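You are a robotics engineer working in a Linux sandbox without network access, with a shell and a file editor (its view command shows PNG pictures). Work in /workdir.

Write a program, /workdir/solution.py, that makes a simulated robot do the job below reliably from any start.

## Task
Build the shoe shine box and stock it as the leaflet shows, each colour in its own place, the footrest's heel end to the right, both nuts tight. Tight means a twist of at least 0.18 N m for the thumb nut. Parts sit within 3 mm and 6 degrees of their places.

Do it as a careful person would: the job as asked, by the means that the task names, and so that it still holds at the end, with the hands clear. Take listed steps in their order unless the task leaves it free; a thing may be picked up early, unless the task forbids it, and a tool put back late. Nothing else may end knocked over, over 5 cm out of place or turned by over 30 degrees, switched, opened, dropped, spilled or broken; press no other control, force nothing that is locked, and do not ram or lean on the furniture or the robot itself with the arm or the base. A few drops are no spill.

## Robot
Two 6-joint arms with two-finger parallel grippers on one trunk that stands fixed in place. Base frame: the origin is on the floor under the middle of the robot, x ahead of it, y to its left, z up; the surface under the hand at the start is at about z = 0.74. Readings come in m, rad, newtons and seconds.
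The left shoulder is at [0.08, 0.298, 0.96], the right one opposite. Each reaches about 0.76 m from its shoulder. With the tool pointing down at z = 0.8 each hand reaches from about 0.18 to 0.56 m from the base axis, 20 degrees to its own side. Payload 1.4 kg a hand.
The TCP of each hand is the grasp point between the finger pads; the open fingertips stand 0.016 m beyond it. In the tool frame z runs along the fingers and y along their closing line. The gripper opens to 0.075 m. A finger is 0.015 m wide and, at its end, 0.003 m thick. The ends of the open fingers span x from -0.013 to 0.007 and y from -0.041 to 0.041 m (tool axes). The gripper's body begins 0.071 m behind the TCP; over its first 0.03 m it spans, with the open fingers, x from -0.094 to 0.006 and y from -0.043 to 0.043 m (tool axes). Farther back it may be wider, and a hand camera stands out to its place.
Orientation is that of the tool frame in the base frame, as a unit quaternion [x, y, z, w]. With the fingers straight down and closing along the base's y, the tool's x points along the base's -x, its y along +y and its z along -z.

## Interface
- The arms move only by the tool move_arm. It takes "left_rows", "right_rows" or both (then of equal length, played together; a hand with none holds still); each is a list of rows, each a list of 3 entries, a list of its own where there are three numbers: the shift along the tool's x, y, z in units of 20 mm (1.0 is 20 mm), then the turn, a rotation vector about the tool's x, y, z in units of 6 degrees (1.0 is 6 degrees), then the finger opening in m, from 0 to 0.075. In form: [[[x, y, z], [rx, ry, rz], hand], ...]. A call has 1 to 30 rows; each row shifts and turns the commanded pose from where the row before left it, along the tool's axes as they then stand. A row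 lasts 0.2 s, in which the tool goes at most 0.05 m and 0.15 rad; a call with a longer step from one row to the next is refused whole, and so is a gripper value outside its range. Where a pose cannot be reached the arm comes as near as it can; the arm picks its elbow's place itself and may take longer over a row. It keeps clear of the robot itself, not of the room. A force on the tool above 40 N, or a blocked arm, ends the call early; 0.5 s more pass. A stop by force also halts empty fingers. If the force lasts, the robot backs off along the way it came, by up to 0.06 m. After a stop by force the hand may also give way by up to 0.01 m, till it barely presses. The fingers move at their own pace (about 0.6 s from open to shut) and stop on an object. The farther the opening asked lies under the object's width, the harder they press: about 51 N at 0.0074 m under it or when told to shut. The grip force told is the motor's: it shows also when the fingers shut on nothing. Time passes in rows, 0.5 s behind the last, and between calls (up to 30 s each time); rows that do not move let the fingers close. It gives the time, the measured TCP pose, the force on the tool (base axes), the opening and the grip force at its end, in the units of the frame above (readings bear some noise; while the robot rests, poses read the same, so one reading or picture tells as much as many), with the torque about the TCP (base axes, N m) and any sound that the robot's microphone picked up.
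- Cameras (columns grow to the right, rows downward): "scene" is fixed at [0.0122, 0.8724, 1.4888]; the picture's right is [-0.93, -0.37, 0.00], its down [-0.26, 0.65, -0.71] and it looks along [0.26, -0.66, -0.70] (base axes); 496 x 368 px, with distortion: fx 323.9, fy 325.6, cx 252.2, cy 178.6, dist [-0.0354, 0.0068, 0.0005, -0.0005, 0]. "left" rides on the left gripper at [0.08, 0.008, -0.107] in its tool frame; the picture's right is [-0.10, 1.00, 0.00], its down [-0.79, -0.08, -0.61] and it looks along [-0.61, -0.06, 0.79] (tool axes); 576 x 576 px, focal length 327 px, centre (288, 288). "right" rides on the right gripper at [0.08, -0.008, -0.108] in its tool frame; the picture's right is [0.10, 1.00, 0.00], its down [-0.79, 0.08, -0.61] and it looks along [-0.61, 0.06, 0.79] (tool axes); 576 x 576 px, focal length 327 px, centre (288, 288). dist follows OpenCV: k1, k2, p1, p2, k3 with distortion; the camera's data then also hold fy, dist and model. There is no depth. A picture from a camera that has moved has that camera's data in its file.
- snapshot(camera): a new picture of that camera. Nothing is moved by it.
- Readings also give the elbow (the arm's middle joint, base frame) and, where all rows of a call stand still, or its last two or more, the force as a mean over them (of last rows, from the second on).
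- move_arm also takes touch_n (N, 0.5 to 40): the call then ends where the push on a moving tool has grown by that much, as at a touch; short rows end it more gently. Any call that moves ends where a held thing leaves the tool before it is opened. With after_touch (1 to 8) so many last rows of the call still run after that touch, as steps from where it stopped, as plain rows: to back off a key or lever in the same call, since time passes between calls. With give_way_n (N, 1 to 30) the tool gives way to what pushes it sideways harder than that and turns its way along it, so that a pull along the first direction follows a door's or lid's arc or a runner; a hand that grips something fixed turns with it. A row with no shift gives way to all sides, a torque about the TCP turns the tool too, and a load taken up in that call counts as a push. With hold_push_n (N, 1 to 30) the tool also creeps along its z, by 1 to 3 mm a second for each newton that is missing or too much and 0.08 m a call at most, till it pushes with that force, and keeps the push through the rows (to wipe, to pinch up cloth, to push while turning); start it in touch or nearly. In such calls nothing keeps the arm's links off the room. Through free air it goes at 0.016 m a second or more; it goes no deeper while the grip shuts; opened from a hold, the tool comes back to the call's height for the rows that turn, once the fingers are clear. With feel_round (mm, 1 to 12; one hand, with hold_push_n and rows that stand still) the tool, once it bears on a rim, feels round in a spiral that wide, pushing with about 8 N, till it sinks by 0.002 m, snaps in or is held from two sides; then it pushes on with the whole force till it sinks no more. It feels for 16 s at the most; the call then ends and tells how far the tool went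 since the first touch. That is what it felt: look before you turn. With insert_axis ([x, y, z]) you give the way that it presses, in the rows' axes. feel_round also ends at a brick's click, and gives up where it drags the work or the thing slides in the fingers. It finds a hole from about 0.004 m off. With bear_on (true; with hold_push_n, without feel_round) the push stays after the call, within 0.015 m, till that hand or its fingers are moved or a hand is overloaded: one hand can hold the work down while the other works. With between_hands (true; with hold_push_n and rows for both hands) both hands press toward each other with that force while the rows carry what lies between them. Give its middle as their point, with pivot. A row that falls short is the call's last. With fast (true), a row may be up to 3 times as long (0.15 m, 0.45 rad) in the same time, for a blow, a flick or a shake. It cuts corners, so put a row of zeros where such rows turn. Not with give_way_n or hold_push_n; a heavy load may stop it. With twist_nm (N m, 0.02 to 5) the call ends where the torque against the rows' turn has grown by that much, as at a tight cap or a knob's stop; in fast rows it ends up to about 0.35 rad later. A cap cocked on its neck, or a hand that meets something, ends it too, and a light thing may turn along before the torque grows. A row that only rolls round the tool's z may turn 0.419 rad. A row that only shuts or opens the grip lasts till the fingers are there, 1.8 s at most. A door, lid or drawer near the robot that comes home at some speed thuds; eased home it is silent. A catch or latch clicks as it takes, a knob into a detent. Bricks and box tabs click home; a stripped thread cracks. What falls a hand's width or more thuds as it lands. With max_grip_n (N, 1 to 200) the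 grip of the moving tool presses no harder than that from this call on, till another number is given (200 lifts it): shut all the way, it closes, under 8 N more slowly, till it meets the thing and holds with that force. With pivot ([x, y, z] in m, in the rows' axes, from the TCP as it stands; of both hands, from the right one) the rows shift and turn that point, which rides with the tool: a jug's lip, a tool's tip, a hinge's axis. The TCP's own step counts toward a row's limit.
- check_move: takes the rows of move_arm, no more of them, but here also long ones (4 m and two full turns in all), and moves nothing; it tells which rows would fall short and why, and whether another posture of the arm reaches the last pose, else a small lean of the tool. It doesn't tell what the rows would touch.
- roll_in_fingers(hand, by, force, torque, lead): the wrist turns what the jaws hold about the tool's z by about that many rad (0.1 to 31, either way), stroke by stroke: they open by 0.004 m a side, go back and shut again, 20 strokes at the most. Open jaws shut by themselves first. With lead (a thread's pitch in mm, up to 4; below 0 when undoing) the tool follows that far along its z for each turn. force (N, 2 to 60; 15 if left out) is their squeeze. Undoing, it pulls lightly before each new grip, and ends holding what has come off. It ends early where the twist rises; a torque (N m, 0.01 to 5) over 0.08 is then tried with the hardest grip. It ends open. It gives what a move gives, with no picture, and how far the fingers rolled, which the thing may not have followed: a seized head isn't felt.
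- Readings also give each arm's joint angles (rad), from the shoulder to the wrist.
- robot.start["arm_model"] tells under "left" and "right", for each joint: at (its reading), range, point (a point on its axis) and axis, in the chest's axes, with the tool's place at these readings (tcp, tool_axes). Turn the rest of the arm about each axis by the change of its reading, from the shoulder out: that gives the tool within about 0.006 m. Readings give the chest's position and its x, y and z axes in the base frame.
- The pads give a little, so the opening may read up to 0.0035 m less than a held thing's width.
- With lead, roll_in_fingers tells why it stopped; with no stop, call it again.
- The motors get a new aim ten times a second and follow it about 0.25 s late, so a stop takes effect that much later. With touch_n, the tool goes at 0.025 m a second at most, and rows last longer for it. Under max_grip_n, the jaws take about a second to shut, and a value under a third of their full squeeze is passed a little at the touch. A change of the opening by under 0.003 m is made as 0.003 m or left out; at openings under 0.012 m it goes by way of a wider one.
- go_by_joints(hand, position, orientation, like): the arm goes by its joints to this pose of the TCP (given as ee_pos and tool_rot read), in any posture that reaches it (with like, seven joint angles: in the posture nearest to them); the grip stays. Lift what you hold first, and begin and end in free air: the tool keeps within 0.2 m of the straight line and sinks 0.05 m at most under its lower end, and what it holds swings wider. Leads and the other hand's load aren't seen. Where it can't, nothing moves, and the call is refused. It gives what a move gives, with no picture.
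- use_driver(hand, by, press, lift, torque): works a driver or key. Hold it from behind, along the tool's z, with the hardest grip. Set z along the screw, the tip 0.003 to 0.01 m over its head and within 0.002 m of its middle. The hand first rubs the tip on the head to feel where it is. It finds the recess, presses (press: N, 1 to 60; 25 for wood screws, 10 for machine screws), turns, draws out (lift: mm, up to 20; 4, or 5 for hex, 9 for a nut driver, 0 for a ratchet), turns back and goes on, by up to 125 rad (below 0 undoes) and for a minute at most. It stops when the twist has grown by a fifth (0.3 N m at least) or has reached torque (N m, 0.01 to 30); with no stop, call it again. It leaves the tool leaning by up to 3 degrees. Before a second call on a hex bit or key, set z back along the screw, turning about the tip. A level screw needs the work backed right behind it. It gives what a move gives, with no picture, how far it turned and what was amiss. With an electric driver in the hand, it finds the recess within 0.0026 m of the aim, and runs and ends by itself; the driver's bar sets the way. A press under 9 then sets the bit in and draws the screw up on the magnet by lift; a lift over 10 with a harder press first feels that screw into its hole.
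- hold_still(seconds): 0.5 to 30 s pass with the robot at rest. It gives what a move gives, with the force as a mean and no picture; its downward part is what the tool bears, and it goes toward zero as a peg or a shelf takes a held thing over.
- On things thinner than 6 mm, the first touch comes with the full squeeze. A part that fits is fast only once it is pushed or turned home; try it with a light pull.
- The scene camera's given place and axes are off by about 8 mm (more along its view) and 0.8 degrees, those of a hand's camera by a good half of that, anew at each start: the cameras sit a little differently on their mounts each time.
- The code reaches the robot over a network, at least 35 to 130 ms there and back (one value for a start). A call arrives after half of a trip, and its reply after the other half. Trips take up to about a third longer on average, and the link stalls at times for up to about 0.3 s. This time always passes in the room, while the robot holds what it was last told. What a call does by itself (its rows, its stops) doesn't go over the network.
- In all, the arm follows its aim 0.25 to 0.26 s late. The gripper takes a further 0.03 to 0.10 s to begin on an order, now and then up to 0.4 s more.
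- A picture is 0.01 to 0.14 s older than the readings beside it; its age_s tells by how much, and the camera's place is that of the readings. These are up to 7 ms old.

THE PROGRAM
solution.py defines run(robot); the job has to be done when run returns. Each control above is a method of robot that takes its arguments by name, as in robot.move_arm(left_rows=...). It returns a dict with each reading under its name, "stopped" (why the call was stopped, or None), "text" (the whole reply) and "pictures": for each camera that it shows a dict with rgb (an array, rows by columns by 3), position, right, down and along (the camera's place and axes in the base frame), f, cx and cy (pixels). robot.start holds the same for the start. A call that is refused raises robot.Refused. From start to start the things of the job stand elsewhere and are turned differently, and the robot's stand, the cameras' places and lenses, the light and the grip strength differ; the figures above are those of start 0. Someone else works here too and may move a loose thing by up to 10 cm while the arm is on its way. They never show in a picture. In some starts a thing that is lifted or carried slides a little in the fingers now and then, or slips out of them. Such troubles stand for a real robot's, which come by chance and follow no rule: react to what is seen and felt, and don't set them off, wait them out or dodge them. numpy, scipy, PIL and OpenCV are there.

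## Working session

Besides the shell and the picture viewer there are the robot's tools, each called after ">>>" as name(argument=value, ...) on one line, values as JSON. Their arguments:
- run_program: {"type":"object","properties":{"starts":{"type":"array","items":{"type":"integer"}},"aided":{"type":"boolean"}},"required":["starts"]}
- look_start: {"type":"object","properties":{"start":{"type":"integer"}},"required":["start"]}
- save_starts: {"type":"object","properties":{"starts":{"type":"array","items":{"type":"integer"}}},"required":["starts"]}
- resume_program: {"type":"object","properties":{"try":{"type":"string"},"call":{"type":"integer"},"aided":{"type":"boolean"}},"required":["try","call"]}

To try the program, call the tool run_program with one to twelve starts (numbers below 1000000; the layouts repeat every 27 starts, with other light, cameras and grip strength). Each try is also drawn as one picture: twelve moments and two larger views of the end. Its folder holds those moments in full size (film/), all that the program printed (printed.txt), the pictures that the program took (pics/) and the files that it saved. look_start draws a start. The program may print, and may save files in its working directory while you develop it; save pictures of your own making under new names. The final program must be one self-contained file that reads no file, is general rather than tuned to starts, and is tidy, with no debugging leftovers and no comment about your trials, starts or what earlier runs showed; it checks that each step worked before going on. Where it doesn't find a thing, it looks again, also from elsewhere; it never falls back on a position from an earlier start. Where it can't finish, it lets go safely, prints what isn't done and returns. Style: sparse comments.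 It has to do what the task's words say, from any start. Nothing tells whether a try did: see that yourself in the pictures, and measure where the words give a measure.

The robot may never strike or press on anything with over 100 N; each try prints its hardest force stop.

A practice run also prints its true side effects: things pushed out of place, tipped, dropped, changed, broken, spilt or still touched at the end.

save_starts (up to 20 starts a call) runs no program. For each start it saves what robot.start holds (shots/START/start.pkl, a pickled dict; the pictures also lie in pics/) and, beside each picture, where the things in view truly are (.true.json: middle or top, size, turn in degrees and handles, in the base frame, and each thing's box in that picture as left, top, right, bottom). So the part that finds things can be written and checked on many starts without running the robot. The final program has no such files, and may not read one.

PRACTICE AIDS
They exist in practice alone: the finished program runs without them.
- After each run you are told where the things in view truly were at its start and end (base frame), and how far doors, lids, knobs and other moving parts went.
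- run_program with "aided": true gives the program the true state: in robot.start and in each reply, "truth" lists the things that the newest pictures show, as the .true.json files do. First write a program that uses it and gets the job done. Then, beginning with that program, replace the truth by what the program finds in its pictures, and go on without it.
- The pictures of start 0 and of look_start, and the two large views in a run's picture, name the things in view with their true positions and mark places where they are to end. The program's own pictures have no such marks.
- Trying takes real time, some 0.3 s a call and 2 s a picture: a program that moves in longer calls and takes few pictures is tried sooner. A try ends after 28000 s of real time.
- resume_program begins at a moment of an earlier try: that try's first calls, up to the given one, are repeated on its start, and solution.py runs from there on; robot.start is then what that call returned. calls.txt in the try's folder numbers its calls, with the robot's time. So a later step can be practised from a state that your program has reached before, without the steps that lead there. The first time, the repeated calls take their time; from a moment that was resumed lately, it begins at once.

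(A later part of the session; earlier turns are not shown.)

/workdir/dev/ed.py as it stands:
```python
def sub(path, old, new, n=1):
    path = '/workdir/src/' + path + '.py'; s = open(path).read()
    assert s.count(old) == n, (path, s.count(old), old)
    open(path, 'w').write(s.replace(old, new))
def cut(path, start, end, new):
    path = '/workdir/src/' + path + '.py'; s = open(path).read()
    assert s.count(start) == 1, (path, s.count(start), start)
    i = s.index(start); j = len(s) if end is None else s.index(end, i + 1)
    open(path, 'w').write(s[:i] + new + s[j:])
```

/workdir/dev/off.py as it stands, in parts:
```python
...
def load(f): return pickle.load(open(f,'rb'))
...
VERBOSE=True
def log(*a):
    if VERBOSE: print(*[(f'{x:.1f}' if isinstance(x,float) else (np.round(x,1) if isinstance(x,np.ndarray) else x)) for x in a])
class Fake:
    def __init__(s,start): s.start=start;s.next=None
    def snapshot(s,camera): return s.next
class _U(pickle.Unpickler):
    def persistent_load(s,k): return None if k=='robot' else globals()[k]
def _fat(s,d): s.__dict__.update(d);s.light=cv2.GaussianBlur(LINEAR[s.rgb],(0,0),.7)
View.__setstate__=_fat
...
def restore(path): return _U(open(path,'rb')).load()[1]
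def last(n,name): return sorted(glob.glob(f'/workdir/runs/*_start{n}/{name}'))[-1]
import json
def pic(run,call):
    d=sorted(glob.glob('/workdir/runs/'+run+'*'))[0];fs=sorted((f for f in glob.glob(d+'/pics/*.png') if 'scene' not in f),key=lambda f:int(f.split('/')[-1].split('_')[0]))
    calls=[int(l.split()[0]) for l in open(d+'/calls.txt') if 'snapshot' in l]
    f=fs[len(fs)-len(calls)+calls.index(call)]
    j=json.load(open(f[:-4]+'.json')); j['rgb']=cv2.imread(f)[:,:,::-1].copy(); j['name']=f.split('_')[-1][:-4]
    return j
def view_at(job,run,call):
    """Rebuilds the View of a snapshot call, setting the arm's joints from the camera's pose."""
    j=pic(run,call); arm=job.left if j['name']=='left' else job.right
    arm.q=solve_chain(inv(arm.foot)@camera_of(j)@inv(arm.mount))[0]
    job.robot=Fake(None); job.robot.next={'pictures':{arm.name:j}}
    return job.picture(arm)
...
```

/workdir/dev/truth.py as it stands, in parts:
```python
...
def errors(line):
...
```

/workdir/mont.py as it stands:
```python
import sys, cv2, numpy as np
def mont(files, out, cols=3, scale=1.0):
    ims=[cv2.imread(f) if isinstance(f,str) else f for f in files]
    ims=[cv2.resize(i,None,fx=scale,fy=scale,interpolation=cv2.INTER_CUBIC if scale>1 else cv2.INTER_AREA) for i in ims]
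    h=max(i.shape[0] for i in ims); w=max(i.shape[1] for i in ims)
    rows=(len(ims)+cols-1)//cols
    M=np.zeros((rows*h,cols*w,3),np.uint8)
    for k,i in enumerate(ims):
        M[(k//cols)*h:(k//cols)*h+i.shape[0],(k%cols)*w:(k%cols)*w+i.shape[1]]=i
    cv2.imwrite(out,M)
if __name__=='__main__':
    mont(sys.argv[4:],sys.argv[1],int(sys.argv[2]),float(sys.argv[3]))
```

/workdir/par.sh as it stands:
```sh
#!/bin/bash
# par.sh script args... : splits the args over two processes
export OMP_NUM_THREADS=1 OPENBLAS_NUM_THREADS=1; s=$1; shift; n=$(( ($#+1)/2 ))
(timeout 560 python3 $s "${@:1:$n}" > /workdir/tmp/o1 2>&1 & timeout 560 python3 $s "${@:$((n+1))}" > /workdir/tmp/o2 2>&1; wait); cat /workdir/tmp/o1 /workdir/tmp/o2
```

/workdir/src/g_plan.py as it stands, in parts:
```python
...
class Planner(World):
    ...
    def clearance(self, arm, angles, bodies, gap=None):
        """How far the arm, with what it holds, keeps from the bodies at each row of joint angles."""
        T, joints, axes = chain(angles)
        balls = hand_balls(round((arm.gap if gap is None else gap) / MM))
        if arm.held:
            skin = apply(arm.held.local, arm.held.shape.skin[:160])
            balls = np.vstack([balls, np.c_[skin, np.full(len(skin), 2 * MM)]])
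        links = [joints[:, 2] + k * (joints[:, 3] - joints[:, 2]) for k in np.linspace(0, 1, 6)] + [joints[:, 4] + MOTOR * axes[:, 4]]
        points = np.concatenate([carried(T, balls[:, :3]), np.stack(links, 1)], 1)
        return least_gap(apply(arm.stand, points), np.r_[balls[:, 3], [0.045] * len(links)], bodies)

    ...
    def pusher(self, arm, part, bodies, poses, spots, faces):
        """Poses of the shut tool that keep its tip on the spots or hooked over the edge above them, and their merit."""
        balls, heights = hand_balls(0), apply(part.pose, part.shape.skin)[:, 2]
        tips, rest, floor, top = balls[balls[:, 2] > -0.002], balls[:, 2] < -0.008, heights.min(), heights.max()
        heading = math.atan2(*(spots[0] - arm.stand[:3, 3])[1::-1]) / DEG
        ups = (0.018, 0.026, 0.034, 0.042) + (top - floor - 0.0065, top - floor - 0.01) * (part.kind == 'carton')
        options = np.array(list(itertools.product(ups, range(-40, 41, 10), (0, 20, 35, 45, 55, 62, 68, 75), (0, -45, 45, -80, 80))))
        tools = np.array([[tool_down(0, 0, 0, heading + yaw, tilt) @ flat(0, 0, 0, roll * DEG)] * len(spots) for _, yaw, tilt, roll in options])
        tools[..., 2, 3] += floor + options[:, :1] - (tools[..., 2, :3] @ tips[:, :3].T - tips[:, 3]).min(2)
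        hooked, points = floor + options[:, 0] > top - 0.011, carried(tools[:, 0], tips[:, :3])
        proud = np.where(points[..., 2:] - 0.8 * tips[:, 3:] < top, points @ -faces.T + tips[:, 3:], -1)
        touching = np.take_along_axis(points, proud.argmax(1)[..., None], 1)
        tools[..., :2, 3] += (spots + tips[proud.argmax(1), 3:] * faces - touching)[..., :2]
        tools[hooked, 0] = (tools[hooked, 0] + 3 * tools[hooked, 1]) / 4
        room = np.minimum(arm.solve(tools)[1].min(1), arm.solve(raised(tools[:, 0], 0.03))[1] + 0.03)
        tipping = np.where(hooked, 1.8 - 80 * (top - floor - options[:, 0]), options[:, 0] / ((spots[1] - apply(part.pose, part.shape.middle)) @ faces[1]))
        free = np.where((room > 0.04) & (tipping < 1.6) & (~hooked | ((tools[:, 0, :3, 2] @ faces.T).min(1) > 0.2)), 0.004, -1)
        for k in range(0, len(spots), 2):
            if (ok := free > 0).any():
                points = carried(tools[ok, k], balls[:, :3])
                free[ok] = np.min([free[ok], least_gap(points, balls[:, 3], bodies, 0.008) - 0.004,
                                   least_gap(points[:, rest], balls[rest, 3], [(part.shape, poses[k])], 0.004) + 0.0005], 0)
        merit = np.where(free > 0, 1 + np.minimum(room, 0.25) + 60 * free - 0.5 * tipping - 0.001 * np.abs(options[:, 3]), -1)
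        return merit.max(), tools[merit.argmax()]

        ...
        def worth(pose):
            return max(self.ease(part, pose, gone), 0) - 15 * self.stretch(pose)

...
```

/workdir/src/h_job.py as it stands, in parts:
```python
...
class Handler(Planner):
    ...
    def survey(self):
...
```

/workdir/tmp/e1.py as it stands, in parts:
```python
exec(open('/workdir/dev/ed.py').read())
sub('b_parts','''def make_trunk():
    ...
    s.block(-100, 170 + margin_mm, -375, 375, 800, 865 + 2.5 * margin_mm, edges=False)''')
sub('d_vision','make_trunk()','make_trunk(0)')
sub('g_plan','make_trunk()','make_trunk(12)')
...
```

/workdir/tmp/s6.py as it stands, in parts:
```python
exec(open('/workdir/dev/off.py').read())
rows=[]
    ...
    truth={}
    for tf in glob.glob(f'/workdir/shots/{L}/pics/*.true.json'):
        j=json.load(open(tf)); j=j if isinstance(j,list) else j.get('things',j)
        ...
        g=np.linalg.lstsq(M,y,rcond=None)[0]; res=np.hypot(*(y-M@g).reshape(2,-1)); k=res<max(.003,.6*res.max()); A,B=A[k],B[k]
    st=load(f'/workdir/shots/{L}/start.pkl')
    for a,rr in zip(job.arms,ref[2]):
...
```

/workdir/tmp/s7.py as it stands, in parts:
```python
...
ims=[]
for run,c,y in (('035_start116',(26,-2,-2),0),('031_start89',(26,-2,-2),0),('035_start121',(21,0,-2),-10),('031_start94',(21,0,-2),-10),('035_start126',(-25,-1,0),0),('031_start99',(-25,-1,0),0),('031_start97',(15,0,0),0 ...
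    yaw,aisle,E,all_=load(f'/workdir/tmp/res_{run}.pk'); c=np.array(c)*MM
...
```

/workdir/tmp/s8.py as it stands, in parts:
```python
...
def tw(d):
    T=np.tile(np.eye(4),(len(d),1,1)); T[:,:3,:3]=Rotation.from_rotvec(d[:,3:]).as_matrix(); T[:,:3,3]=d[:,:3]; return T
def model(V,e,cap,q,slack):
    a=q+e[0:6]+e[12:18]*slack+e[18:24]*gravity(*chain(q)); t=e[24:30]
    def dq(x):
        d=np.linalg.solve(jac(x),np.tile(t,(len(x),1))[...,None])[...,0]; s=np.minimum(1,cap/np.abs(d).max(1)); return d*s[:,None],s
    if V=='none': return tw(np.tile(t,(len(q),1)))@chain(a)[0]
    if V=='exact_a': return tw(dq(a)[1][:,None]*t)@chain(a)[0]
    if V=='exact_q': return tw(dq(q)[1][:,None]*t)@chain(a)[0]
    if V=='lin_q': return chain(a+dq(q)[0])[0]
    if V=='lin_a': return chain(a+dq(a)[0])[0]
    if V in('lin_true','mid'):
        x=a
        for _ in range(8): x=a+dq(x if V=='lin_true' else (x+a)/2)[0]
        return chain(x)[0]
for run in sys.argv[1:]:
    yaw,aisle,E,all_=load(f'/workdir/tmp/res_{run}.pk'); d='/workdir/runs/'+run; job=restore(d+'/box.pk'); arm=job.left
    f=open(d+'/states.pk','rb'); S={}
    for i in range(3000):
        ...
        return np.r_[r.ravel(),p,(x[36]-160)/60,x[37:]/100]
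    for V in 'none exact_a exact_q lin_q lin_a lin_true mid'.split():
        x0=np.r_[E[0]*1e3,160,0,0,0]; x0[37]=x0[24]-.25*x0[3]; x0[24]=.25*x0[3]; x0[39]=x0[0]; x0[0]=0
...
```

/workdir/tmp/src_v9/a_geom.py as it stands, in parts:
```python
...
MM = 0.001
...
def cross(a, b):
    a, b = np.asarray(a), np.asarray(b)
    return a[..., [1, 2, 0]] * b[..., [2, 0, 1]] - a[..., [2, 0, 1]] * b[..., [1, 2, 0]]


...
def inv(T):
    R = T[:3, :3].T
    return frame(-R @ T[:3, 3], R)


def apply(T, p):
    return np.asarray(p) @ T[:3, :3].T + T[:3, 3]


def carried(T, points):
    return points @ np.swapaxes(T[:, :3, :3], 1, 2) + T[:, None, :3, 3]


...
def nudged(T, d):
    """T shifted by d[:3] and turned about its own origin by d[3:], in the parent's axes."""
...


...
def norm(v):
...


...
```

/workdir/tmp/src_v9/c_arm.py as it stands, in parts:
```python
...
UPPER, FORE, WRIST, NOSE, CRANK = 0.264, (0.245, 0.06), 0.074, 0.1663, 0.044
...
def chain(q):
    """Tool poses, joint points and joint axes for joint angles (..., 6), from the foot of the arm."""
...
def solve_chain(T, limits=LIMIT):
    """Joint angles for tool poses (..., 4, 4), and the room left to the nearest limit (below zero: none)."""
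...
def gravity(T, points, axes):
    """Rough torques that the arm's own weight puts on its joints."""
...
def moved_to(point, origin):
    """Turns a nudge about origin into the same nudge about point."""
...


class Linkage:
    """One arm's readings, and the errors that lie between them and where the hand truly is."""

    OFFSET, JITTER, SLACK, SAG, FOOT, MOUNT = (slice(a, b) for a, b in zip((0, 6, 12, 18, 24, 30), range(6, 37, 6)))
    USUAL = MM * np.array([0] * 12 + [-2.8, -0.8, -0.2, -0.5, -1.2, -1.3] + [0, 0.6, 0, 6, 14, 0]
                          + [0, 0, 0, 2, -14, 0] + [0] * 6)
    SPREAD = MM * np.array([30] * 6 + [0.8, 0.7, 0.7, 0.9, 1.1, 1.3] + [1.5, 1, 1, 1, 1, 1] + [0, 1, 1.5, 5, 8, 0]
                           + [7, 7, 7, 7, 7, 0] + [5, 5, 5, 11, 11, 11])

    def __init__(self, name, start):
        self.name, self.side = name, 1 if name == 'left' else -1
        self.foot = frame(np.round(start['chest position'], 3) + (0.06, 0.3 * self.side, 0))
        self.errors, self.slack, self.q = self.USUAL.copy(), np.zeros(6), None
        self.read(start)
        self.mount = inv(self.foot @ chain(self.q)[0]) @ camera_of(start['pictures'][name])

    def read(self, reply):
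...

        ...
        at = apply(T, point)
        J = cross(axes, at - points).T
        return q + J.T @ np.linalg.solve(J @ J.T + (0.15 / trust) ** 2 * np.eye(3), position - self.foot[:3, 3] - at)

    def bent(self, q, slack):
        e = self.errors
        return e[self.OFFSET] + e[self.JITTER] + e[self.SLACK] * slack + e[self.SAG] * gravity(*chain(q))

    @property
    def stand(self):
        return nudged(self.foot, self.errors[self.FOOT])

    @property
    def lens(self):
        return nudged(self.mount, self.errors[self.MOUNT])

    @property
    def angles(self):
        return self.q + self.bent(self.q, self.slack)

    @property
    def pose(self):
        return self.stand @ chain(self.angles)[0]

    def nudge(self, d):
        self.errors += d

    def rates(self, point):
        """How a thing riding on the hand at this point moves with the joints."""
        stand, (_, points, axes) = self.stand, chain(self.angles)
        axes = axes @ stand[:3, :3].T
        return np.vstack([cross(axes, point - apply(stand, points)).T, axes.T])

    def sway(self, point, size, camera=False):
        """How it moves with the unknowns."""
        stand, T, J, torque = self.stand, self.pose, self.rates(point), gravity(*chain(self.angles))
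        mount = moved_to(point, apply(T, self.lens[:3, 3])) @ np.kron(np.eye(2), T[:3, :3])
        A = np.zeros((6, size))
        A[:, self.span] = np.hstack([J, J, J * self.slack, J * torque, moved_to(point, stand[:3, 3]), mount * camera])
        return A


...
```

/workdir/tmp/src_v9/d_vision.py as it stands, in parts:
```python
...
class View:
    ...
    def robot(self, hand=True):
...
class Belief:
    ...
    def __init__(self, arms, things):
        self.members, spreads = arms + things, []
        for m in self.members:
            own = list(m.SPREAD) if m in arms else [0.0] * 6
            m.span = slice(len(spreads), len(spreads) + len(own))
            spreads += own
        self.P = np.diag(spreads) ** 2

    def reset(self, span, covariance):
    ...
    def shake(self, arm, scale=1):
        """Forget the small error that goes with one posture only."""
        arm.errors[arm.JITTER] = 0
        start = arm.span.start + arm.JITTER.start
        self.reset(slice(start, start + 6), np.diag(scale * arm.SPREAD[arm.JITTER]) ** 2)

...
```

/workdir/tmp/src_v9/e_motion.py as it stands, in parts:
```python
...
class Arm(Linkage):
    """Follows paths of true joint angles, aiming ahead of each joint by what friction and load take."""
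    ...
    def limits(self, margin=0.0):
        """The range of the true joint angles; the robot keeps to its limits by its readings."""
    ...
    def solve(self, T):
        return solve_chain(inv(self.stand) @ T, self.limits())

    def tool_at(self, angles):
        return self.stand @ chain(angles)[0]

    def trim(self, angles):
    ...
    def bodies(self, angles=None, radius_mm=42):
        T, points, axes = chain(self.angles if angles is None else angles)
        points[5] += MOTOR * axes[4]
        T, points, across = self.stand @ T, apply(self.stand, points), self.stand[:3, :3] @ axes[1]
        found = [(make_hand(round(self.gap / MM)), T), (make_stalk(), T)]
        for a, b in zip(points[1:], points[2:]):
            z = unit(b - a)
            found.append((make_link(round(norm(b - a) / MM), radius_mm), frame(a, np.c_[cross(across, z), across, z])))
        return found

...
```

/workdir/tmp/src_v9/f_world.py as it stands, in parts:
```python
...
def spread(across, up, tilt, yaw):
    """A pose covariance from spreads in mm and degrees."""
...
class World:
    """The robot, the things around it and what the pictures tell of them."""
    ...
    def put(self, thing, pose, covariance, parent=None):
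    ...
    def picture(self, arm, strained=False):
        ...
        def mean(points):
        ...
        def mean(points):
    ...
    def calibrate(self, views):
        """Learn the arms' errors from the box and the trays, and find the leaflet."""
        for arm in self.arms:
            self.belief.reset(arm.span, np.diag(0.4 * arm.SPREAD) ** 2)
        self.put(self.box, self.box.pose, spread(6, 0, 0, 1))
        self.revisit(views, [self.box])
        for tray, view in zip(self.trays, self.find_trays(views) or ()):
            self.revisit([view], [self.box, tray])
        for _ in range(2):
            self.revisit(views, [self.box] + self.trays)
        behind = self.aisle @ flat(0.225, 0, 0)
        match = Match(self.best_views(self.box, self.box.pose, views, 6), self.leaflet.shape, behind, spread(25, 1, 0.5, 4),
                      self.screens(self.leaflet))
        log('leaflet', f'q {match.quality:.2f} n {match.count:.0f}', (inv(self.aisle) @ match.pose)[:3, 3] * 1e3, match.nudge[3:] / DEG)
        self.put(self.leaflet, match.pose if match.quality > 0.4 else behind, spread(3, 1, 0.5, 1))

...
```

```bash
cd /workdir; export OMP_NUM_THREADS=1 OPENBLAS_NUM_THREADS=1; python3 - <<'EOF'
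exec(open('/workdir/dev/ed.py').read())
sub('c_arm','''                          + [0, 0, 0, 2, -14, 0] + [0] * 6)
    SPREAD = MM * np.array([30] * 6 + [0.8, 0.7, 0.7, 0.9, 1.1, 1.3] + [1.5, 1, 1, 1, 1, 1] + [0, 1, 1.5, 5, 8, 0]
                           + [7, 7, 7, 7, 7, 0] + [5, 5, 5, 11, 11, 11])
''','''                          + [-1, 0, -2, 1, -16, 0] + [0] * 6)
    SPREAD = MM * np.array([16, 16, 16, 40, 30, 35] + [0.8, 0.7, 0.7, 0.9, 1.1, 1.3] + [1.5, 1, 1, 1, 1, 1] + [0, 1, 1.5, 5, 8, 0]
                           + [4, 4, 4, 6, 7, 7] + [5, 5, 5, 11, 11, 11])
    # How the foot's error goes with the offsets of the joints, for which it makes up at the fingertips.
    TIES = np.array([[0, 0, 0.22, 0.24, 0, 0], [0, 0, 0, 0, -0.05, -0.03], [0, 0, 0.1, -0.03, 0, 0],
                     [0, 0, 0, 0, -0.07, 0], [0, -0.6, -0.3, 0, 0, 0], [-1, 0, 0, 0, -0.32, 0]])
''')
sub('c_arm','''    @property
    def stand(self):
        return nudged(self.foot, self.errors[self.FOOT])
''','''    @property
    def prior(self):
        root = np.diag(self.SPREAD)
        root[self.FOOT] += self.TIES @ root[self.OFFSET]
        return root @ root.T

    def share(self, angles):
        """How much of the foot's error shows at the hand: no more than 0.16 rad of the elbow are worth."""
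        (x, y, z), fore = self.errors[self.FOOT][:3], math.hypot(*FORE)
        heading, lean, bend = angles[..., 0], angles[..., 1], angles[..., 2] + math.atan2(*FORE)
        out, up = (UPPER * f(lean) + fore * f(lean + bend) for f in (np.sin, np.cos))
        most = 0.16 * UPPER * fore * np.maximum(np.sin(bend), 0.1)
        return most / np.maximum(most, np.abs((x * np.cos(heading) + y * np.sin(heading)) * out + z * up))

    def stand(self, angles):
        """Where the foot seems to be at these joint angles."""
        return self.foot + np.multiply.outer(self.share(angles), nudged(self.foot, self.errors[self.FOOT]) - self.foot)

    def tool_at(self, angles):
        return self.stand(angles) @ chain(angles)[0]
''')
sub('c_arm','return self.stand @ chain(self.angles)[0]','return self.tool_at(self.angles)')
sub('c_arm','''        stand, (_, points, axes) = self.stand, chain(self.angles)
''','''        angles = self.angles
        stand, (_, points, axes) = self.stand(angles), chain(angles)
''')
sub('c_arm','''        stand, T, J, torque = self.stand, self.pose, self.rates(point), gravity(*chain(self.angles))
''','''        angles, T, J = self.angles, self.pose, self.rates(point)
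        foot = self.share(angles) * moved_to(point, self.stand(angles)[:3, 3])
''')
sub('c_arm','J * torque, moved_to(point, stand[:3, 3]), mount','J * gravity(*chain(angles)), foot, mount')
sub('e_motion','''        return solve_chain(inv(self.stand) @ T, self.limits())

    def tool_at(self, angles):
        return self.stand @ chain(angles)[0]
''','''        poses = T.reshape(-1, 4, 4)
        angles, room = solve_chain(inv(nudged(self.foot, self.errors[self.FOOT])) @ poses, self.limits())
        far = np.flatnonzero(room > -0.3)
        far = far[self.share(angles[far]) < 1]
        for _ in range(6 if len(far) else 0):
            angles[far], room[far] = solve_chain(np.linalg.solve(self.stand(angles[far]), poses[far]), self.limits())
        return angles.reshape(T.shape[:-2] + (6,)), room.reshape(T.shape[:-2])
''')
sub('e_motion','''        T, points, axes = chain(self.angles if angles is None else angles)
''','''        angles = self.angles if angles is None else angles
        stand, (T, points, axes) = self.stand(angles), chain(angles)
''')
sub('e_motion','self.stand @ T, apply(self.stand, points), self.stand[:3, :3] @ axes[1]','stand @ T, apply(stand, points), stand[:3, :3] @ axes[1]')
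sub('g_plan','apply(arm.stand, points)','carried(arm.stand(angles), points)')
sub('d_vision','''        self.members, spreads = arms + things, []
        for m in self.members:
            own = list(m.SPREAD) if m in arms else [0.0] * 6
            m.span = slice(len(spreads), len(spreads) + len(own))
            spreads += own
        self.P = np.diag(spreads) ** 2
''','''        self.members, size = arms + things, 0
        for m in self.members:
            m.span = slice(size, size := size + (len(m.errors) if m in arms else 6))
        self.P = np.zeros((size, size))
        for arm in arms:
            self.reset(arm.span, arm.prior)
''')
sub('d_vision','np.diag(scale * arm.SPREAD[arm.JITTER]) ** 2','np.diag(scale * arm.SPREAD[arm.JITTER] / arm.share(arm.angles)) ** 2')
sub('f_world','np.diag(0.4 * arm.SPREAD) ** 2','0.16 * arm.prior')
EOF
sed -i 's/arm\.stand\[/arm.foot[/g' src/g_plan.py src/h_job.py src/i_job.py; grep -n "def carried" -A4 src/a_geom.py; grep -n "def inv" -A6 src/a_geom.py; grep -n "\.stand\b[^(]" src/*.py; cat > tmp/s9.py <<'EOF'
exec(open('/workdir/dev/off.py').read())
def jac(q):
    T,p,a=chain(q); return np.concatenate([cross(a,-p),a],-1).swapaxes(-1,-2)
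for run,t in (('035_start116',[29,-5,-5,-4,-15,-3]),('035_start121',[21,-1,-5,4,-15,-29]),('035_start126',[-27,-3,3,3,-13,1])):
    yaw,aisle,E,rows=load(f'/workdir/tmp/res_{run}.pk'); arm=restore('/workdir/runs/'+run+'/box.pk').left; arm.errors[24:30]=t=np.array(t)*MM
    q=np.array([r[3] for r in rows if r[1]=='left']); a=q+arm.errors[:6]
    d=np.abs(np.linalg.solve(jac(a),np.tile(t,(len(q),1))[...,None])[...,0]); s=np.minimum(1,.157/d.max(1)); e=arm.share(a)-s
    print(run,(s<1).sum(),np.bincount(d.argmax(1)[s<1]),e.min(),e.max())
    T=arm.tool_at(a); print(np.abs(arm.tool_at(arm.solve(T)[0])-T).max(), arm.solve(T[0]))
EOF
python3 tmp/s9.py
```

```text
64:def carried(T, points):
65-    return points @ np.swapaxes(T[:, :3, :3], 1, 2) + T[:, None, :3, 3]
66-
67-
68-def raised(T, height):
55:def inv(T):
56-    R = T[:3, :3].T
57-    return frame(-R @ T[:3, 3], R)
58-
59-
60-def apply(T, p):
61-    return np.asarray(p) @ T[:3, :3].T + T[:3, 3]
035_start116 34 [ 0  0 34] -0.001098582874925702 0.04808400849608929
0.00024984141720335584 (array([-0.58,  0.86, -0.48,  0.91, -0.35,  0.97]), array(0.65))
035_start121 19 [ 0  0 19] -0.03729379889802986 0.06688388507636389
0.00010115186658593914 (array([-0.42,  0.56,  0.04,  0.75,  0.08, -0.4 ]), array(0.81))
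035_start126 36 [ 0  0 36] -0.00835135895664152 0.055371231300159085
0.002495926308610452 (array([-0.75,  1.07, -0.79,  1.28, -0.02,  0.85]), array(0.16))
```

```bash
cd /workdir; export OMP_NUM_THREADS=1 OPENBLAS_NUM_THREADS=1; python3 - <<'EOF'
s=open('/workdir/tmp/s8.py').read()
s=s.replace("    if V=='exact_q'","""    if V=='mine':
        (x, y, z), fore = t[:3], math.hypot(*FORE); heading, lean, bend = a[..., 0], a[..., 1], a[..., 2] + math.atan2(*FORE)
        out, up = (UPPER * f(lean) + fore * f(lean + bend) for f in (np.sin, np.cos)); most = cap * UPPER * fore * np.maximum(np.sin(bend), 0.1)
        return tw((most / np.maximum(most, np.abs((x * np.cos(heading) + y * np.sin(heading)) * out + z * up)))[:,None]*t)@chain(a)[0]
    if V=='exact_q'""").replace("'none exact_a exact_q lin_q lin_a lin_true mid'","'mine'")
open('/workdir/tmp/s8b.py','w').write(s)
EOF
timeout 550 ./par.sh tmp/s8b.py 035_start116 031_start89 035_start121 035_start126 031_start100 031_start99
cat > dev/surv2.py <<'EOF'
exec(open('/workdir/dev/off.py').read())
VERBOSE=False
class Rep(Job):
    def overlook(s,arm,points,views,count,near=.33):
        for _ in range(count):
            c,name,arms,things,P=s.S.pop(0); assert name==arm.name,(c,name)
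            for a,r in zip(s.arms,arms): a.q,a.slack,a.gap=r[0],r[1],r[3]
            s.robot.next={'pictures':{name:pic(s.run,c)}}; views.append(s.picture(arm))
Arm.anchor=lambda s:None
for run in sys.argv[1:]:
    d=sorted(glob.glob('/workdir/runs/'+run+'*'))[0]; L=int(run.split('start')[1])%27; old=restore(d+'/box.pk'); t0=time.time()
    job=Rep(Fake(load(f'/workdir/shots/{L}/start.pkl'))); job.run=run
    for a,b in zip(job.arms,old.arms): a.mount,a.foot=b.mount,b.foot
    f=open(d+'/states.pk','rb'); job.S=[pickle.load(f) for _ in range(40)]
    try: job.survey()
    except Exception as e: print(run,L,'FAIL',repr(e),[p.name for p in job.parts if p.local is None]); continue
    truth={tuple(t['centre']) for tf in glob.glob(f'/workdir/shots/{L}/pics/*.true.json') for j in [json.load(open(tf))] for t in (j if isinstance(j,list) else j['things'])}
    E=[]
    for t in job.parts:
        if t.local is not None and t.kind in('jar','upright','brush'):
            p=apply(t.pose,t.shape.middle); E.append(min((p-c for c in truth),key=lambda e:norm(e[:2]))[:2])
    E=np.array(E)*1e3; gap=max(min(norm((p.pose[:3,3]-o.pose[:3,3])[:2]) for o in old.parts if o.name==p.name and o.local is not None) for p in job.parts)
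    print(run,L,40-len(job.S),'mean',np.round(E.mean(0),1),'max',round(np.abs(E).max(),1),'vs old',round(gap*1e3),*[np.round(a.errors[[0,1,2,3,4,5,24,29]]*1e3).astype(int) for a in job.arms],round(time.time()-t0),flush=True)
EOF
timeout 400 ./par.sh dev/surv2.py 035_start116 031_start89 035_start121 035_start126
```

```text
035_start116 mine      37 cost 71 cap 155 far rms 0.8 max 1.5 [ -1   2   2 115  10   7] [ 29  -5  -5  -4 -15  -2]
031_start89 mine      98 cost 211 cap 152 far rms 0.8 max 1.9 [  0   4   7 113   9   0] [ 28  -5  -5  -4 -16  -3]
035_start121 mine      49 cost 98 cap 152 far rms 0.6 max 2.7 [19  4 -3 91 25 38] [ 21  -1  -5   4 -15 -29]
035_start126 mine      30 cost 72 cap 160 far rms 0.6 max 1.1 [   0    0    6 -113   -8  -20] [-27  -4   3   4 -12   1]
031_start100 mine      39 cost 82 cap 146 far rms 0.4 max 1.4 [ -6  12  -4  59  42 -13] [ 13  -1  -2  -3 -14  -7]
031_start99 mine      46 cost 98 cap 160 far rms 0.6 max 1.0 [   0    2   -1 -109   -8  -17] [-27  -4   3   5 -11   2]
035_start116 8 16 mean [ 0.7 -0.8] max 2.8 vs old 31 [ 15   0   4 117  11   8  31 -16] [  0   0  -3  21  14 -54   3  -8] 21
031_start89 8 16 mean [ 0.  -0.1] max 1.6 vs old 24 [  0   1   1 120  10   4  30   0] [  0  -1  -3  20  16 -52   3  -7] 21
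035_start121 13 16 mean [ 1.3 -0.4] max 2.7 vs old 20 [  0  -1  -2  97  25  41  21 -10] [ -1   7  -5 -17 -12  24  -5   5] 23
035_start126 18 16 mean [0.  0.1] max 1.5 vs old 19 [  10    2   -6 -100   -6   -9  -26   -1] [  0   8  -4  71  29  33  14 -13] 21
```

```bash
cd /workdir; export OMP_NUM_THREADS=1 OPENBLAS_NUM_THREADS=1; python3 - <<'EOF'
exec(open('/workdir/dev/ed.py').read())
sub('c_arm','most = 0.16 *','most = 0.155 *')
sub('c_arm',"How much of the foot's error shows at the hand: no more than 0.16 rad of the elbow are worth.","How much of the foot's error shows at the hand; it fades as the elbow straightens.")
EOF
timeout 570 ./par.sh dev/surv2.py $(ls runs | grep '^03[015]_' | grep -v 'start116\|start89\|start121\|start126') | cut -c1-150
```

```text
030_start101 20 16 mean [-0.   0.7] max 1.7 vs old 12 [  0   3   7   4  -4 -16   2   1] [  0  -7  -1 -40   4 -29 -12   1] 24
030_start102 21 16 mean [-0.1 -1.2] max 2.0 vs old 15 [  0   8   3 -54   9 -18 -13  -3] [  0  12  -6  -4 -28 -36  -4   9] 22
030_start104 23 16 mean [ 0.2 -0.4] max 1.2 vs old 5 [  0  -9  -7  11   6 -59   1  -1] [  0   8  -3  31  10 -26   5  -3] 22
030_start105 24 16 mean [-0.2 -0.8] max 1.4 vs old 14 [  1  -7  14  58  13 -40  17  -4] [  0  -2  -5  11 -47  40   0  13] 21
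030_start81 0 16 mean [0.1 0.5] max 1.1 vs old 11 [  1   3  -3  52   4 -30  11  -1] [  0  -1  -3  16  16 -24   2  -6] 20
030_start86 5 16 mean [0.2 0.8] max 2.1 vs old 14 [  0   1 -14 -50 -17 -28 -16   5] [  0  -1   0   8 -16  55   1   7] 18
030_start88 7 16 mean [-1.2 -9.9] max 87.4 vs old 9 [  0   7   2  44 -62  -2  10  22] [ -1  -4  -6 -44  -9 -58 -13   2] 15
Traceback (most recent call last):
  File "/workdir/dev/surv2.py", line 22, in <module>
    E=np.array(E)*1e3; gap=max(min(norm((p.pose[:3,3]-o.pose[:3,3])[:2]) for o in old.parts if o.name==p.name and o.local is not None) for p in job.pa
                           ~~~^^^^^^^^^^^^^^^^^^^^^^^^^^^^^^^^^^^^^^^^^^^^^^^^^^^^^^^^^^^^^^^^^^^^^^^^^^^^^^^^^^^^^^^^^^^^^^^^^^^^^^^^^^^^^^^^^^^^^^^^
  File "/workdir/dev/surv2.py", line 22, in <genexpr>
    E=np.array(E)*1e3; gap=max(min(norm((p.pose[:3,3]-o.pose[:3,3])[:2]) for o in old.parts if o.name==p.name and o.local is not None) for p in job.pa
                               ~~~^^^^^^^^^^^^^^^^^^^^^^^^^^^^^^^^^^^^^^^^^^^^^^^^^^^^^^^^^^^^^^^^^^^^^^^^^^^^^^^^^^^^^^^^^^^^^^^^^^^^
ValueError: min() iterable argument is empty
031_start82 1 16 mean [0.5 0.8] max 2.5 vs old 15 [  0   1  -6 -41  37  51 -12  -7] [  0   6 -10 -33 -51  44 -11  16] 22
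031_start83 2 16 mean [-0.8  0.1] max 1.6 vs old 9 [  0   4   8  48  11 -14  13  -7] [ -1   3   0 -33  -6  38 -10   5] 20
031_start84 3 16 mean [-0.8 -0.7] max 1.7 vs old 10 [  0  -2  -3  36  39  -9   8 -12] [  0   3  -2  11  26 -33   0  -9] 20
031_start87 6 16 mean [-0.3  0.2] max 1.1 vs old 12 [  0   5  -4  -4 -23  10  -2   7] [ -1  -9  -5 -42  15  23 -12  -3] 21
031_start94 13 16 mean [ 0.4 -0.7] max 1.8 vs old 20 [  0   1   5  88  24  41  20 -11] [ -1   5   0 -23 -13  25  -5   7] 23
031_start97 16 16 mean [-0.1  0.7] max 2.2 vs old 17 [ 0 16  3 60  4 10 14 -2] [ 0 -3 -3 25 16 17  4 -3] 14
Traceback (most recent call last):
  File "/workdir/dev/surv2.py", line 22, in <module>
    E=np.array(E)*1e3; gap=max(min(norm((p.pose[:3,3]-o.pose[:3,3])[:2]) for o in old.parts if o.name==p.name and o.local is not None) for p in job.pa
                           ~~~^^^^^^^^^^^^^^^^^^^^^^^^^^^^^^^^^^^^^^^^^^^^^^^^^^^^^^^^^^^^^^^^^^^^^^^^^^^^^^^^^^^^^^^^^^^^^^^^^^^^^^^^^^^^^^^^^^^^^^^^
  File "/workdir/dev/surv2.py", line 22, in <genexpr>
    E=np.array(E)*1e3; gap=max(min(norm((p.pose[:3,3]-o.pose[:3,3])[:2]) for o in old.parts if o.name==p.name and o.local is not None) for p in job.pa
                               ~~~^^^^^^^^^^^^^^^^^^^^^^^^^^^^^^^^^^^^^^^^^^^^^^^^^^^^^^^^^^^^^^^^^^^^^^^^^^^^^^^^^^^^^^^^^^^^^^^^^^^^
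ValueError: min() iterable argument is empty
```

```bash
cd /workdir; export OMP_NUM_THREADS=1 OPENBLAS_NUM_THREADS=1; python3 - <<'EOF'
s=open('/workdir/dev/surv2.py').read()
s=s.replace("gap=max(min(norm((p.pose[:3,3]-o.pose[:3,3])[:2]) for o in old.parts if o.name==p.name and o.local is not None) for p in job.parts)","gap=max(min([norm((p.pose[:3,3]-o.pose[:3,3])[:2]) for o in old.parts if o.name==p.name and o.local is not None] or [print('old lacks',p.name) or 0]) for p in job.parts)")
open('/workdir/dev/surv2.py','w').write(s)
EOF
timeout 570 ./par.sh dev/surv2.py 030_start9{0,2,3,5,8} 031_start{99,100,103,106,107} 035_start1{08,12,13,18,19,22,23,28,39} | cut -c1-150
```

```text
old lacks neutral jar
030_start90 9 34 mean [-0.7 -0.8] max 1.5 vs old 7 [ -1   5  -5  42  -5 -21   8   4] [ -1  -4   2  18 -26 -40   4   6] 23
030_start92 11 16 mean [ 0.8 -0.2] max 1.8 vs old 6 [  0  -1  -5   7   6 -65  -1  -3] [  0   2   2  20  -8 -15   4   3] 15
030_start93 12 16 mean [ 0.8 -0.4] max 1.6 vs old 10 [  0   3  -2 -27 -16  33  -8   4] [  0   5   2  18  -4 -72   4   2] 13
030_start95 14 16 mean [0.2 0. ] max 1.3 vs old 5 [ -1   4   1 -16 -23  11  -4  10] [ 0  7 -4 -1 -1  6 -3  0] 15
030_start98 17 16 mean [-0.2  0.7] max 1.7 vs old 12 [ -1  14   8  39 -21  18  11   9] [  0   3  -6 -14   6 -26  -7   0] 15
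old lacks neutral jar
031_start99 18 34 mean [ 4.8 -3.2] max 12.0 vs old 11 [ -3  -1  -9 -92  -7 -12 -16   1] [  1   6   3  64  28  33  19 -21] 24
031_start100 19 16 mean [ 1.3 -0.7] max 2.6 vs old 16 [ 0  5 -3 61 41 -9 13 -9] [  0  14  -3  63  65  23  14 -22] 15
031_start103 22 16 mean [ 0.1 -0.1] max 1.6 vs old 10 [  0   5   0  24 -21  89   5   6] [  0   8 -12 -17  16   0  -8  -5] 17
031_start106 25 16 mean [-0.1 -0.5] max 1.4 vs old 4 [  0   5   1  22 -29 -10   5   9] [  0   7  -7  10 -37 -26  -1  10] 17
031_start107 26 16 mean [0.4 0.6] max 2.6 vs old 16 [  0   5  -6  58 -14 -27  11   6] [  0   9 -12 -44  -5  22 -14   3] 18
035_start108 0 16 mean [0.5 0.7] max 1.3 vs old 12 [  1  -3   1  55   5 -33  12  -3] [  0  -3  -3  14  17 -19   2  -6] 16
035_start112 4 16 mean [-0.5 -0.3] max 1.2 vs old 24 [  0   6   0  35  40  64   7 -14] [ -1  -2   7 -60  -1 -10 -13   2] 14
035_start113 5 16 mean [0.4 0.9] max 2.1 vs old 14 [ -1   4 -13 -51 -17 -32 -16   7] [ -1  -4   3   7 -16  59   1   6] 16
035_start118 10 16 mean [-0.3 -0.7] max 3.5 vs old 10 [  2   2  -7 -35  21 -53 -10 -10] [  0  15   0  -3  23 -53  -3  -6] 15
035_start119 11 16 mean [ 0.7 -0.4] max 1.1 vs old 8 [  0  -3  -4   4   5 -66   0  -2] [  0   1  -2  26  -9 -15   5   3] 15
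035_start122 14 16 mean [-0.2  0.1] max 1.6 vs old 5 [  0   7   7 -21 -24   9  -4   9] [ 0  4 -2 -2 -1 -1 -3  0] 16
035_start123 15 16 mean [-0.5 -0.6] max 1.4 vs old 9 [ -1   4   5  40   6 -35  11   1] [ -1  -8  -9 -17 -16  -6  -8   5] 15
035_start128 20 22 mean [0.2 0.7] max 1.6 vs old 10 [  0   6   4   6  -5 -18   2  -1] [  0  -5  -3 -38   4 -26 -11   2] 20
035_start139 4 16 mean [-0.7 -0.3] max 1.3 vs old 20 [ -1  11   4  23  41  63   5 -13] [ -1  -7   9 -55  -1 -10 -12   2] 18
```

```bash
cd /workdir; export OMP_NUM_THREADS=1 OPENBLAS_NUM_THREADS=1; python3 - <<'EOF'
s=open('/workdir/dev/surv2.py').read()
s=s.replace("VERBOSE=False","""
def log(*a):
    if a[0]=='track' and a[2]!='hand': print(a[1][0],a[2][:3],a[3].replace('q ','').replace(' n ','/').replace(' s ','/'),end='; ')
_rv=World.revisit
def rv(s,views,things):
    _rv(s,views,things); print('\\n  ->',*[np.round(a.errors[[0,1,2,3,4,5,24,25,29]]*1e3).astype(int) for a in s.arms],np.round(s.box.pose[:2,3]*1e3),*[np.round(t.pose[:2,3]*1e3) for t in s.trays if t.local is not None])
World.revisit=rv""")
open('/workdir/tmp/s10.py','w').write(s)
EOF
python3 tmp/s10.py 031_start99 | cut -c1-900; python3 tmp/s10.py 035_start126 | grep -e '->'
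```

```text
l box 0.41/714/12; l box 0.76/649/10; l box 0.91/705/8; l box 0.95/169/19; r box 0.93/751/6; r box 0.91/740/2; r box 0.93/650/16; r box 0.94/752/1; 
  -> [ -3  -8 -17 -79  -6  -8 -14  -3   0] [  1   8   4  62  30  36  18   0 -22] [428.  31.]
r box 0.93/751/0; r box 0.90/741/0; r box 0.94/752/0; r box 0.93/650/3; r box 0.85/193/5; l box 0.93/648/0; l box 0.84/715/6; l box 0.82/609/2; l box 0.91/706/7; l box 0.87/390/6; l box 0.97/169/3; l box 0.85/136/5; r box 0.81/61/7; 
  -> [ -3  -1 -15 -84  -7 -11 -15  -2   0] [  1   8   3  64  29  35  18  -1 -22] [428.  30.] [439. 305.] [ 432. -381.]
l box 0.87/390/3; l par 0.75/331/1; 
  -> [ -3  -1 -14 -85  -7 -11 -15  -2   0] [  1   8   3  64  29  34  18  -1 -21] [428.  30.] [439. 305.] [ 431. -390.]
r sto 0.79/190/3; 
  -> [ -3  -1 -14 -85  -7 -11 -15  -2   0] [  1   8   3  63  29  34  18  -1 -21] [428.  30.] [439. 305.] [ 430. -390.]
l box 0.84/715/1; l par 0.72/272/6; l sto 0.69/167/2; l box 0.81/608/3; l par 0.73/354/0; l sto 0.66/123/2; r box 0.93/751/0; r par 0.64/239/0; r sto 0.39/49/13; r box 0.91/740/1; r par 0.61/200/3; r sto 0.67/107/6; l box 0.87/390/2; l par 0.74/331/1; r box 0.93/650/2; r sto 0.69/131/2; l box 0.92/649/2; l par 0.75/99/3; l sto 0.64/52/1; r box 0.94/752/1; r par 0.63/228/1; r sto 0.76/77/4; l box 0.91/706/3; l par 0.58/236/2; l sto 0.71/83/0; r box 0.86/193/3; r sto 0.69/198/9; r sto 0.79/189/4; r box 0.79/61/7; r sto 0.56/170/4; l box 0.85/136/4; l par 0.73/290/6; l box 0.97/169/2; l par 0.59/294/1; r sto 0.67/144/12; l par 0.67/267/11; 
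  -> [ -3  -1 -12 -89  -7 -12 -15  -2   0] [  1   6   4  64  29  33  19  -1 -21] [428.  30.] [439. 304.] [ 430. -388.]
l box 0.81/607/4; l par 0.72/354/0; l sto 0.69/123/1; l box 0.85/714/1; l par 0.72/272/3; l sto 0.69/167/1; r box 0.90/740/1; r par 0.62/200/1; r sto 0.68/107/1; r box 0.93/751/0; r par 0.63/239/0; r sto 0.40/49/4; r box 0.93/650/2; r sto 0.70/131/1; l box 0.87/390/2; l par 0.74/331/1; r box 0.94/752/1; r par 0.63/228/0; r sto 0.75/77/2; l box 0.92/648/2; l par 0.74/99/3; l sto 0.64/52/1; l box 0.91/706/2; l par 0.58/236/1; l sto 0.71/83/0; r box 0.86/193/2; r sto 0.62/198/3; r sto 0.80/189/5; r box 0.79/59/7; r sto 0.56/170/3; l box 0.85/136/3; l par 0.73/290/4; l box 0.97/169/1; l par 0.59/294/0; r sto 0.66/144/7; l par 0.67/267/5; 
  -> [ -3  -1  -9 -92  -7 -12 -16  -2   1] [  1   6   3  64  28  33  19  -1 -21] [428.  30.] [439. 304.] [ 430. -388.]
old lacks neutral jar
031_start99 18 34 mean [ 4.8 -3.2] max 12.0 vs old 11 [ -3  -1  -9 -92  -7 -12 -16   1] [  1   6   3  64  28  33  19 -21] 29
  -> [   2    1   -9 -100   -6  -13  -27   -1    7] [  0  10   1  62  27  30  13  -1 -11] [419.  35.]
  -> [   2    2   -6 -100   -6  -11  -26   -2    8] [  0   9   0  65  28  33  14  -1 -12] [420.  34.] [428. 308.] [ 428. -384.]
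  -> [   2    2   -6 -100   -6  -10  -26   -2    8] [  0   9   0  65  28  33  14   0 -12] [420.  34.] [428. 309.] [ 428. -385.]
  -> [   2    2   -6 -100   -6  -10  -26   -2    8] [  0  10   1  64  28  32  14   0 -12] [420.  34.] [428. 309.] [ 427. -384.]
  -> [  7   2  -7 -99  -6 -10 -25  -2   2] [  0   8  -2  69  29  33  15  -1 -13] [421.  34.] [429. 308.] [ 428. -385.]
  -> [  9   2  -6 -99  -6 -10 -25  -2   0] [  0   8  -4  71  29  33  15  -1 -14] [421.  33.] [429. 308.] [ 428. -385.]
```

```bash
cd /workdir; export OMP_NUM_THREADS=1 OPENBLAS_NUM_THREADS=1; python3 - <<'EOF'
exec(open('/workdir/dev/ed.py').read())
sub('f_world','''            self.belief.reset(arm.span, 0.16 * arm.prior)
        self.put(self.box, self.box.pose, spread(6, 0, 0, 1))''','''            arm.errors[arm.FOOT] = arm.USUAL[arm.FOOT] + arm.TIES @ arm.errors[arm.OFFSET]
            self.belief.reset(arm.span, 0.2 * arm.prior)
        self.put(self.box, self.box.pose, spread(8, 0, 0, 1.2))''')
EOF
timeout 575 ./par.sh dev/surv2.py $(ls runs | grep '^03[015]_') | cut -c1-60 | paste - - 
```

```text
030_start101 20 16 mean [-0.   0.6] max 1.7 vs old 12 [  0  	030_start102 21 16 mean [ 0.5 -0.9] max 1.8 vs old 15 [  0  
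030_start104 23 16 mean [ 0.4 -0.7] max 1.4 vs old 5 [  0  -	030_start105 24 16 mean [-0.1 -0.1] max 0.6 vs old 14 [  2  
030_start81 0 16 mean [-0.3  0.4] max 1.2 vs old 11 [  0   3	030_start86 5 16 mean [0.  0.6] max 1.9 vs old 14 [  0   1 -
030_start88 7 16 mean [-1.2 -9.9] max 87.3 vs old 9 [  1   7	old lacks neutral jar
030_start90 9 34 mean [-0.6 -0.1] max 1.3 vs old 9 [ -1   5 	030_start92 11 16 mean [ 1.  -0.7] max 2.0 vs old 5 [  0  -2
030_start93 12 16 mean [ 1.  -0.5] max 1.6 vs old 10 [  0   	030_start95 14 16 mean [ 0.4 -0. ] max 1.3 vs old 5 [ -1   4
030_start98 17 16 mean [-0.3  0.1] max 1.4 vs old 12 [ -1  1	031_start100 19 16 mean [ 0.9 -0.8] max 2.0 vs old 17 [  0  
031_start103 22 16 mean [0.2 0.1] max 1.8 vs old 9 [  0   5 	031_start106 25 16 mean [ 0.7 -0. ] max 2.1 vs old 5 [  0   
031_start107 26 16 mean [0.5 0.1] max 1.9 vs old 17 [  0   5	031_start82 1 16 mean [ 0.4 -0.2] max 1.4 vs old 16 [  0   0
031_start83 2 16 mean [-0.8  0.9] max 1.6 vs old 8 [  0   4 	031_start84 3 16 mean [-0.5 -0.1] max 1.3 vs old 9 [ -1  -1 
031_start87 6 16 mean [-0.4  0.1] max 1.0 vs old 13 [  0   5	031_start89 8 16 mean [ 0.2 -0.2] max 2.0 vs old 24 [  6   2
031_start94 13 16 mean [ 0.4 -0.5] max 1.6 vs old 20 [ -1   	031_start97 16 16 mean [-0.   0.3] max 1.7 vs old 18 [-1 16 
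old lacks neutral jar	031_start99 18 34 mean [1.9 0.4] max 4.8 vs old 17 [-14  -1 
035_start108 0 16 mean [0.5 0.4] max 1.2 vs old 12 [  1  -3 	035_start112 4 16 mean [-0.5 -0.1] max 1.1 vs old 24 [  0   
035_start113 5 16 mean [0.4 0.6] max 1.8 vs old 13 [ -1   4 	035_start116 8 16 mean [ 0.3 -0.8] max 2.2 vs old 30 [ 18   
035_start118 10 16 mean [-0.2 -0.8] max 3.5 vs old 10 [  2  	035_start119 11 16 mean [ 0.8 -0.2] max 1.3 vs old 8 [  0  -
035_start121 13 16 mean [ 1.4 -0.2] max 2.8 vs old 19 [-1 -1	035_start122 14 16 mean [0.1 0.3] max 1.8 vs old 5 [  0   7 
035_start123 15 16 mean [-0.3 -0.3] max 1.1 vs old 9 [ -1   	035_start126 18 16 mean [ 0.3 -0.5] max 2.2 vs old 18 [   9 
035_start128 20 22 mean [-0.  1.] max 2.0 vs old 10 [  0   6	035_start139 4 16 mean [-0.5 -0. ] max 1.4 vs old 20 [ -1  1
```

>>> save_starts(starts=[148])

```text
shots/148: start.pkl, pics/000_scene.true.json, pics/000_right.true.json, pics/000_left.true.json
```

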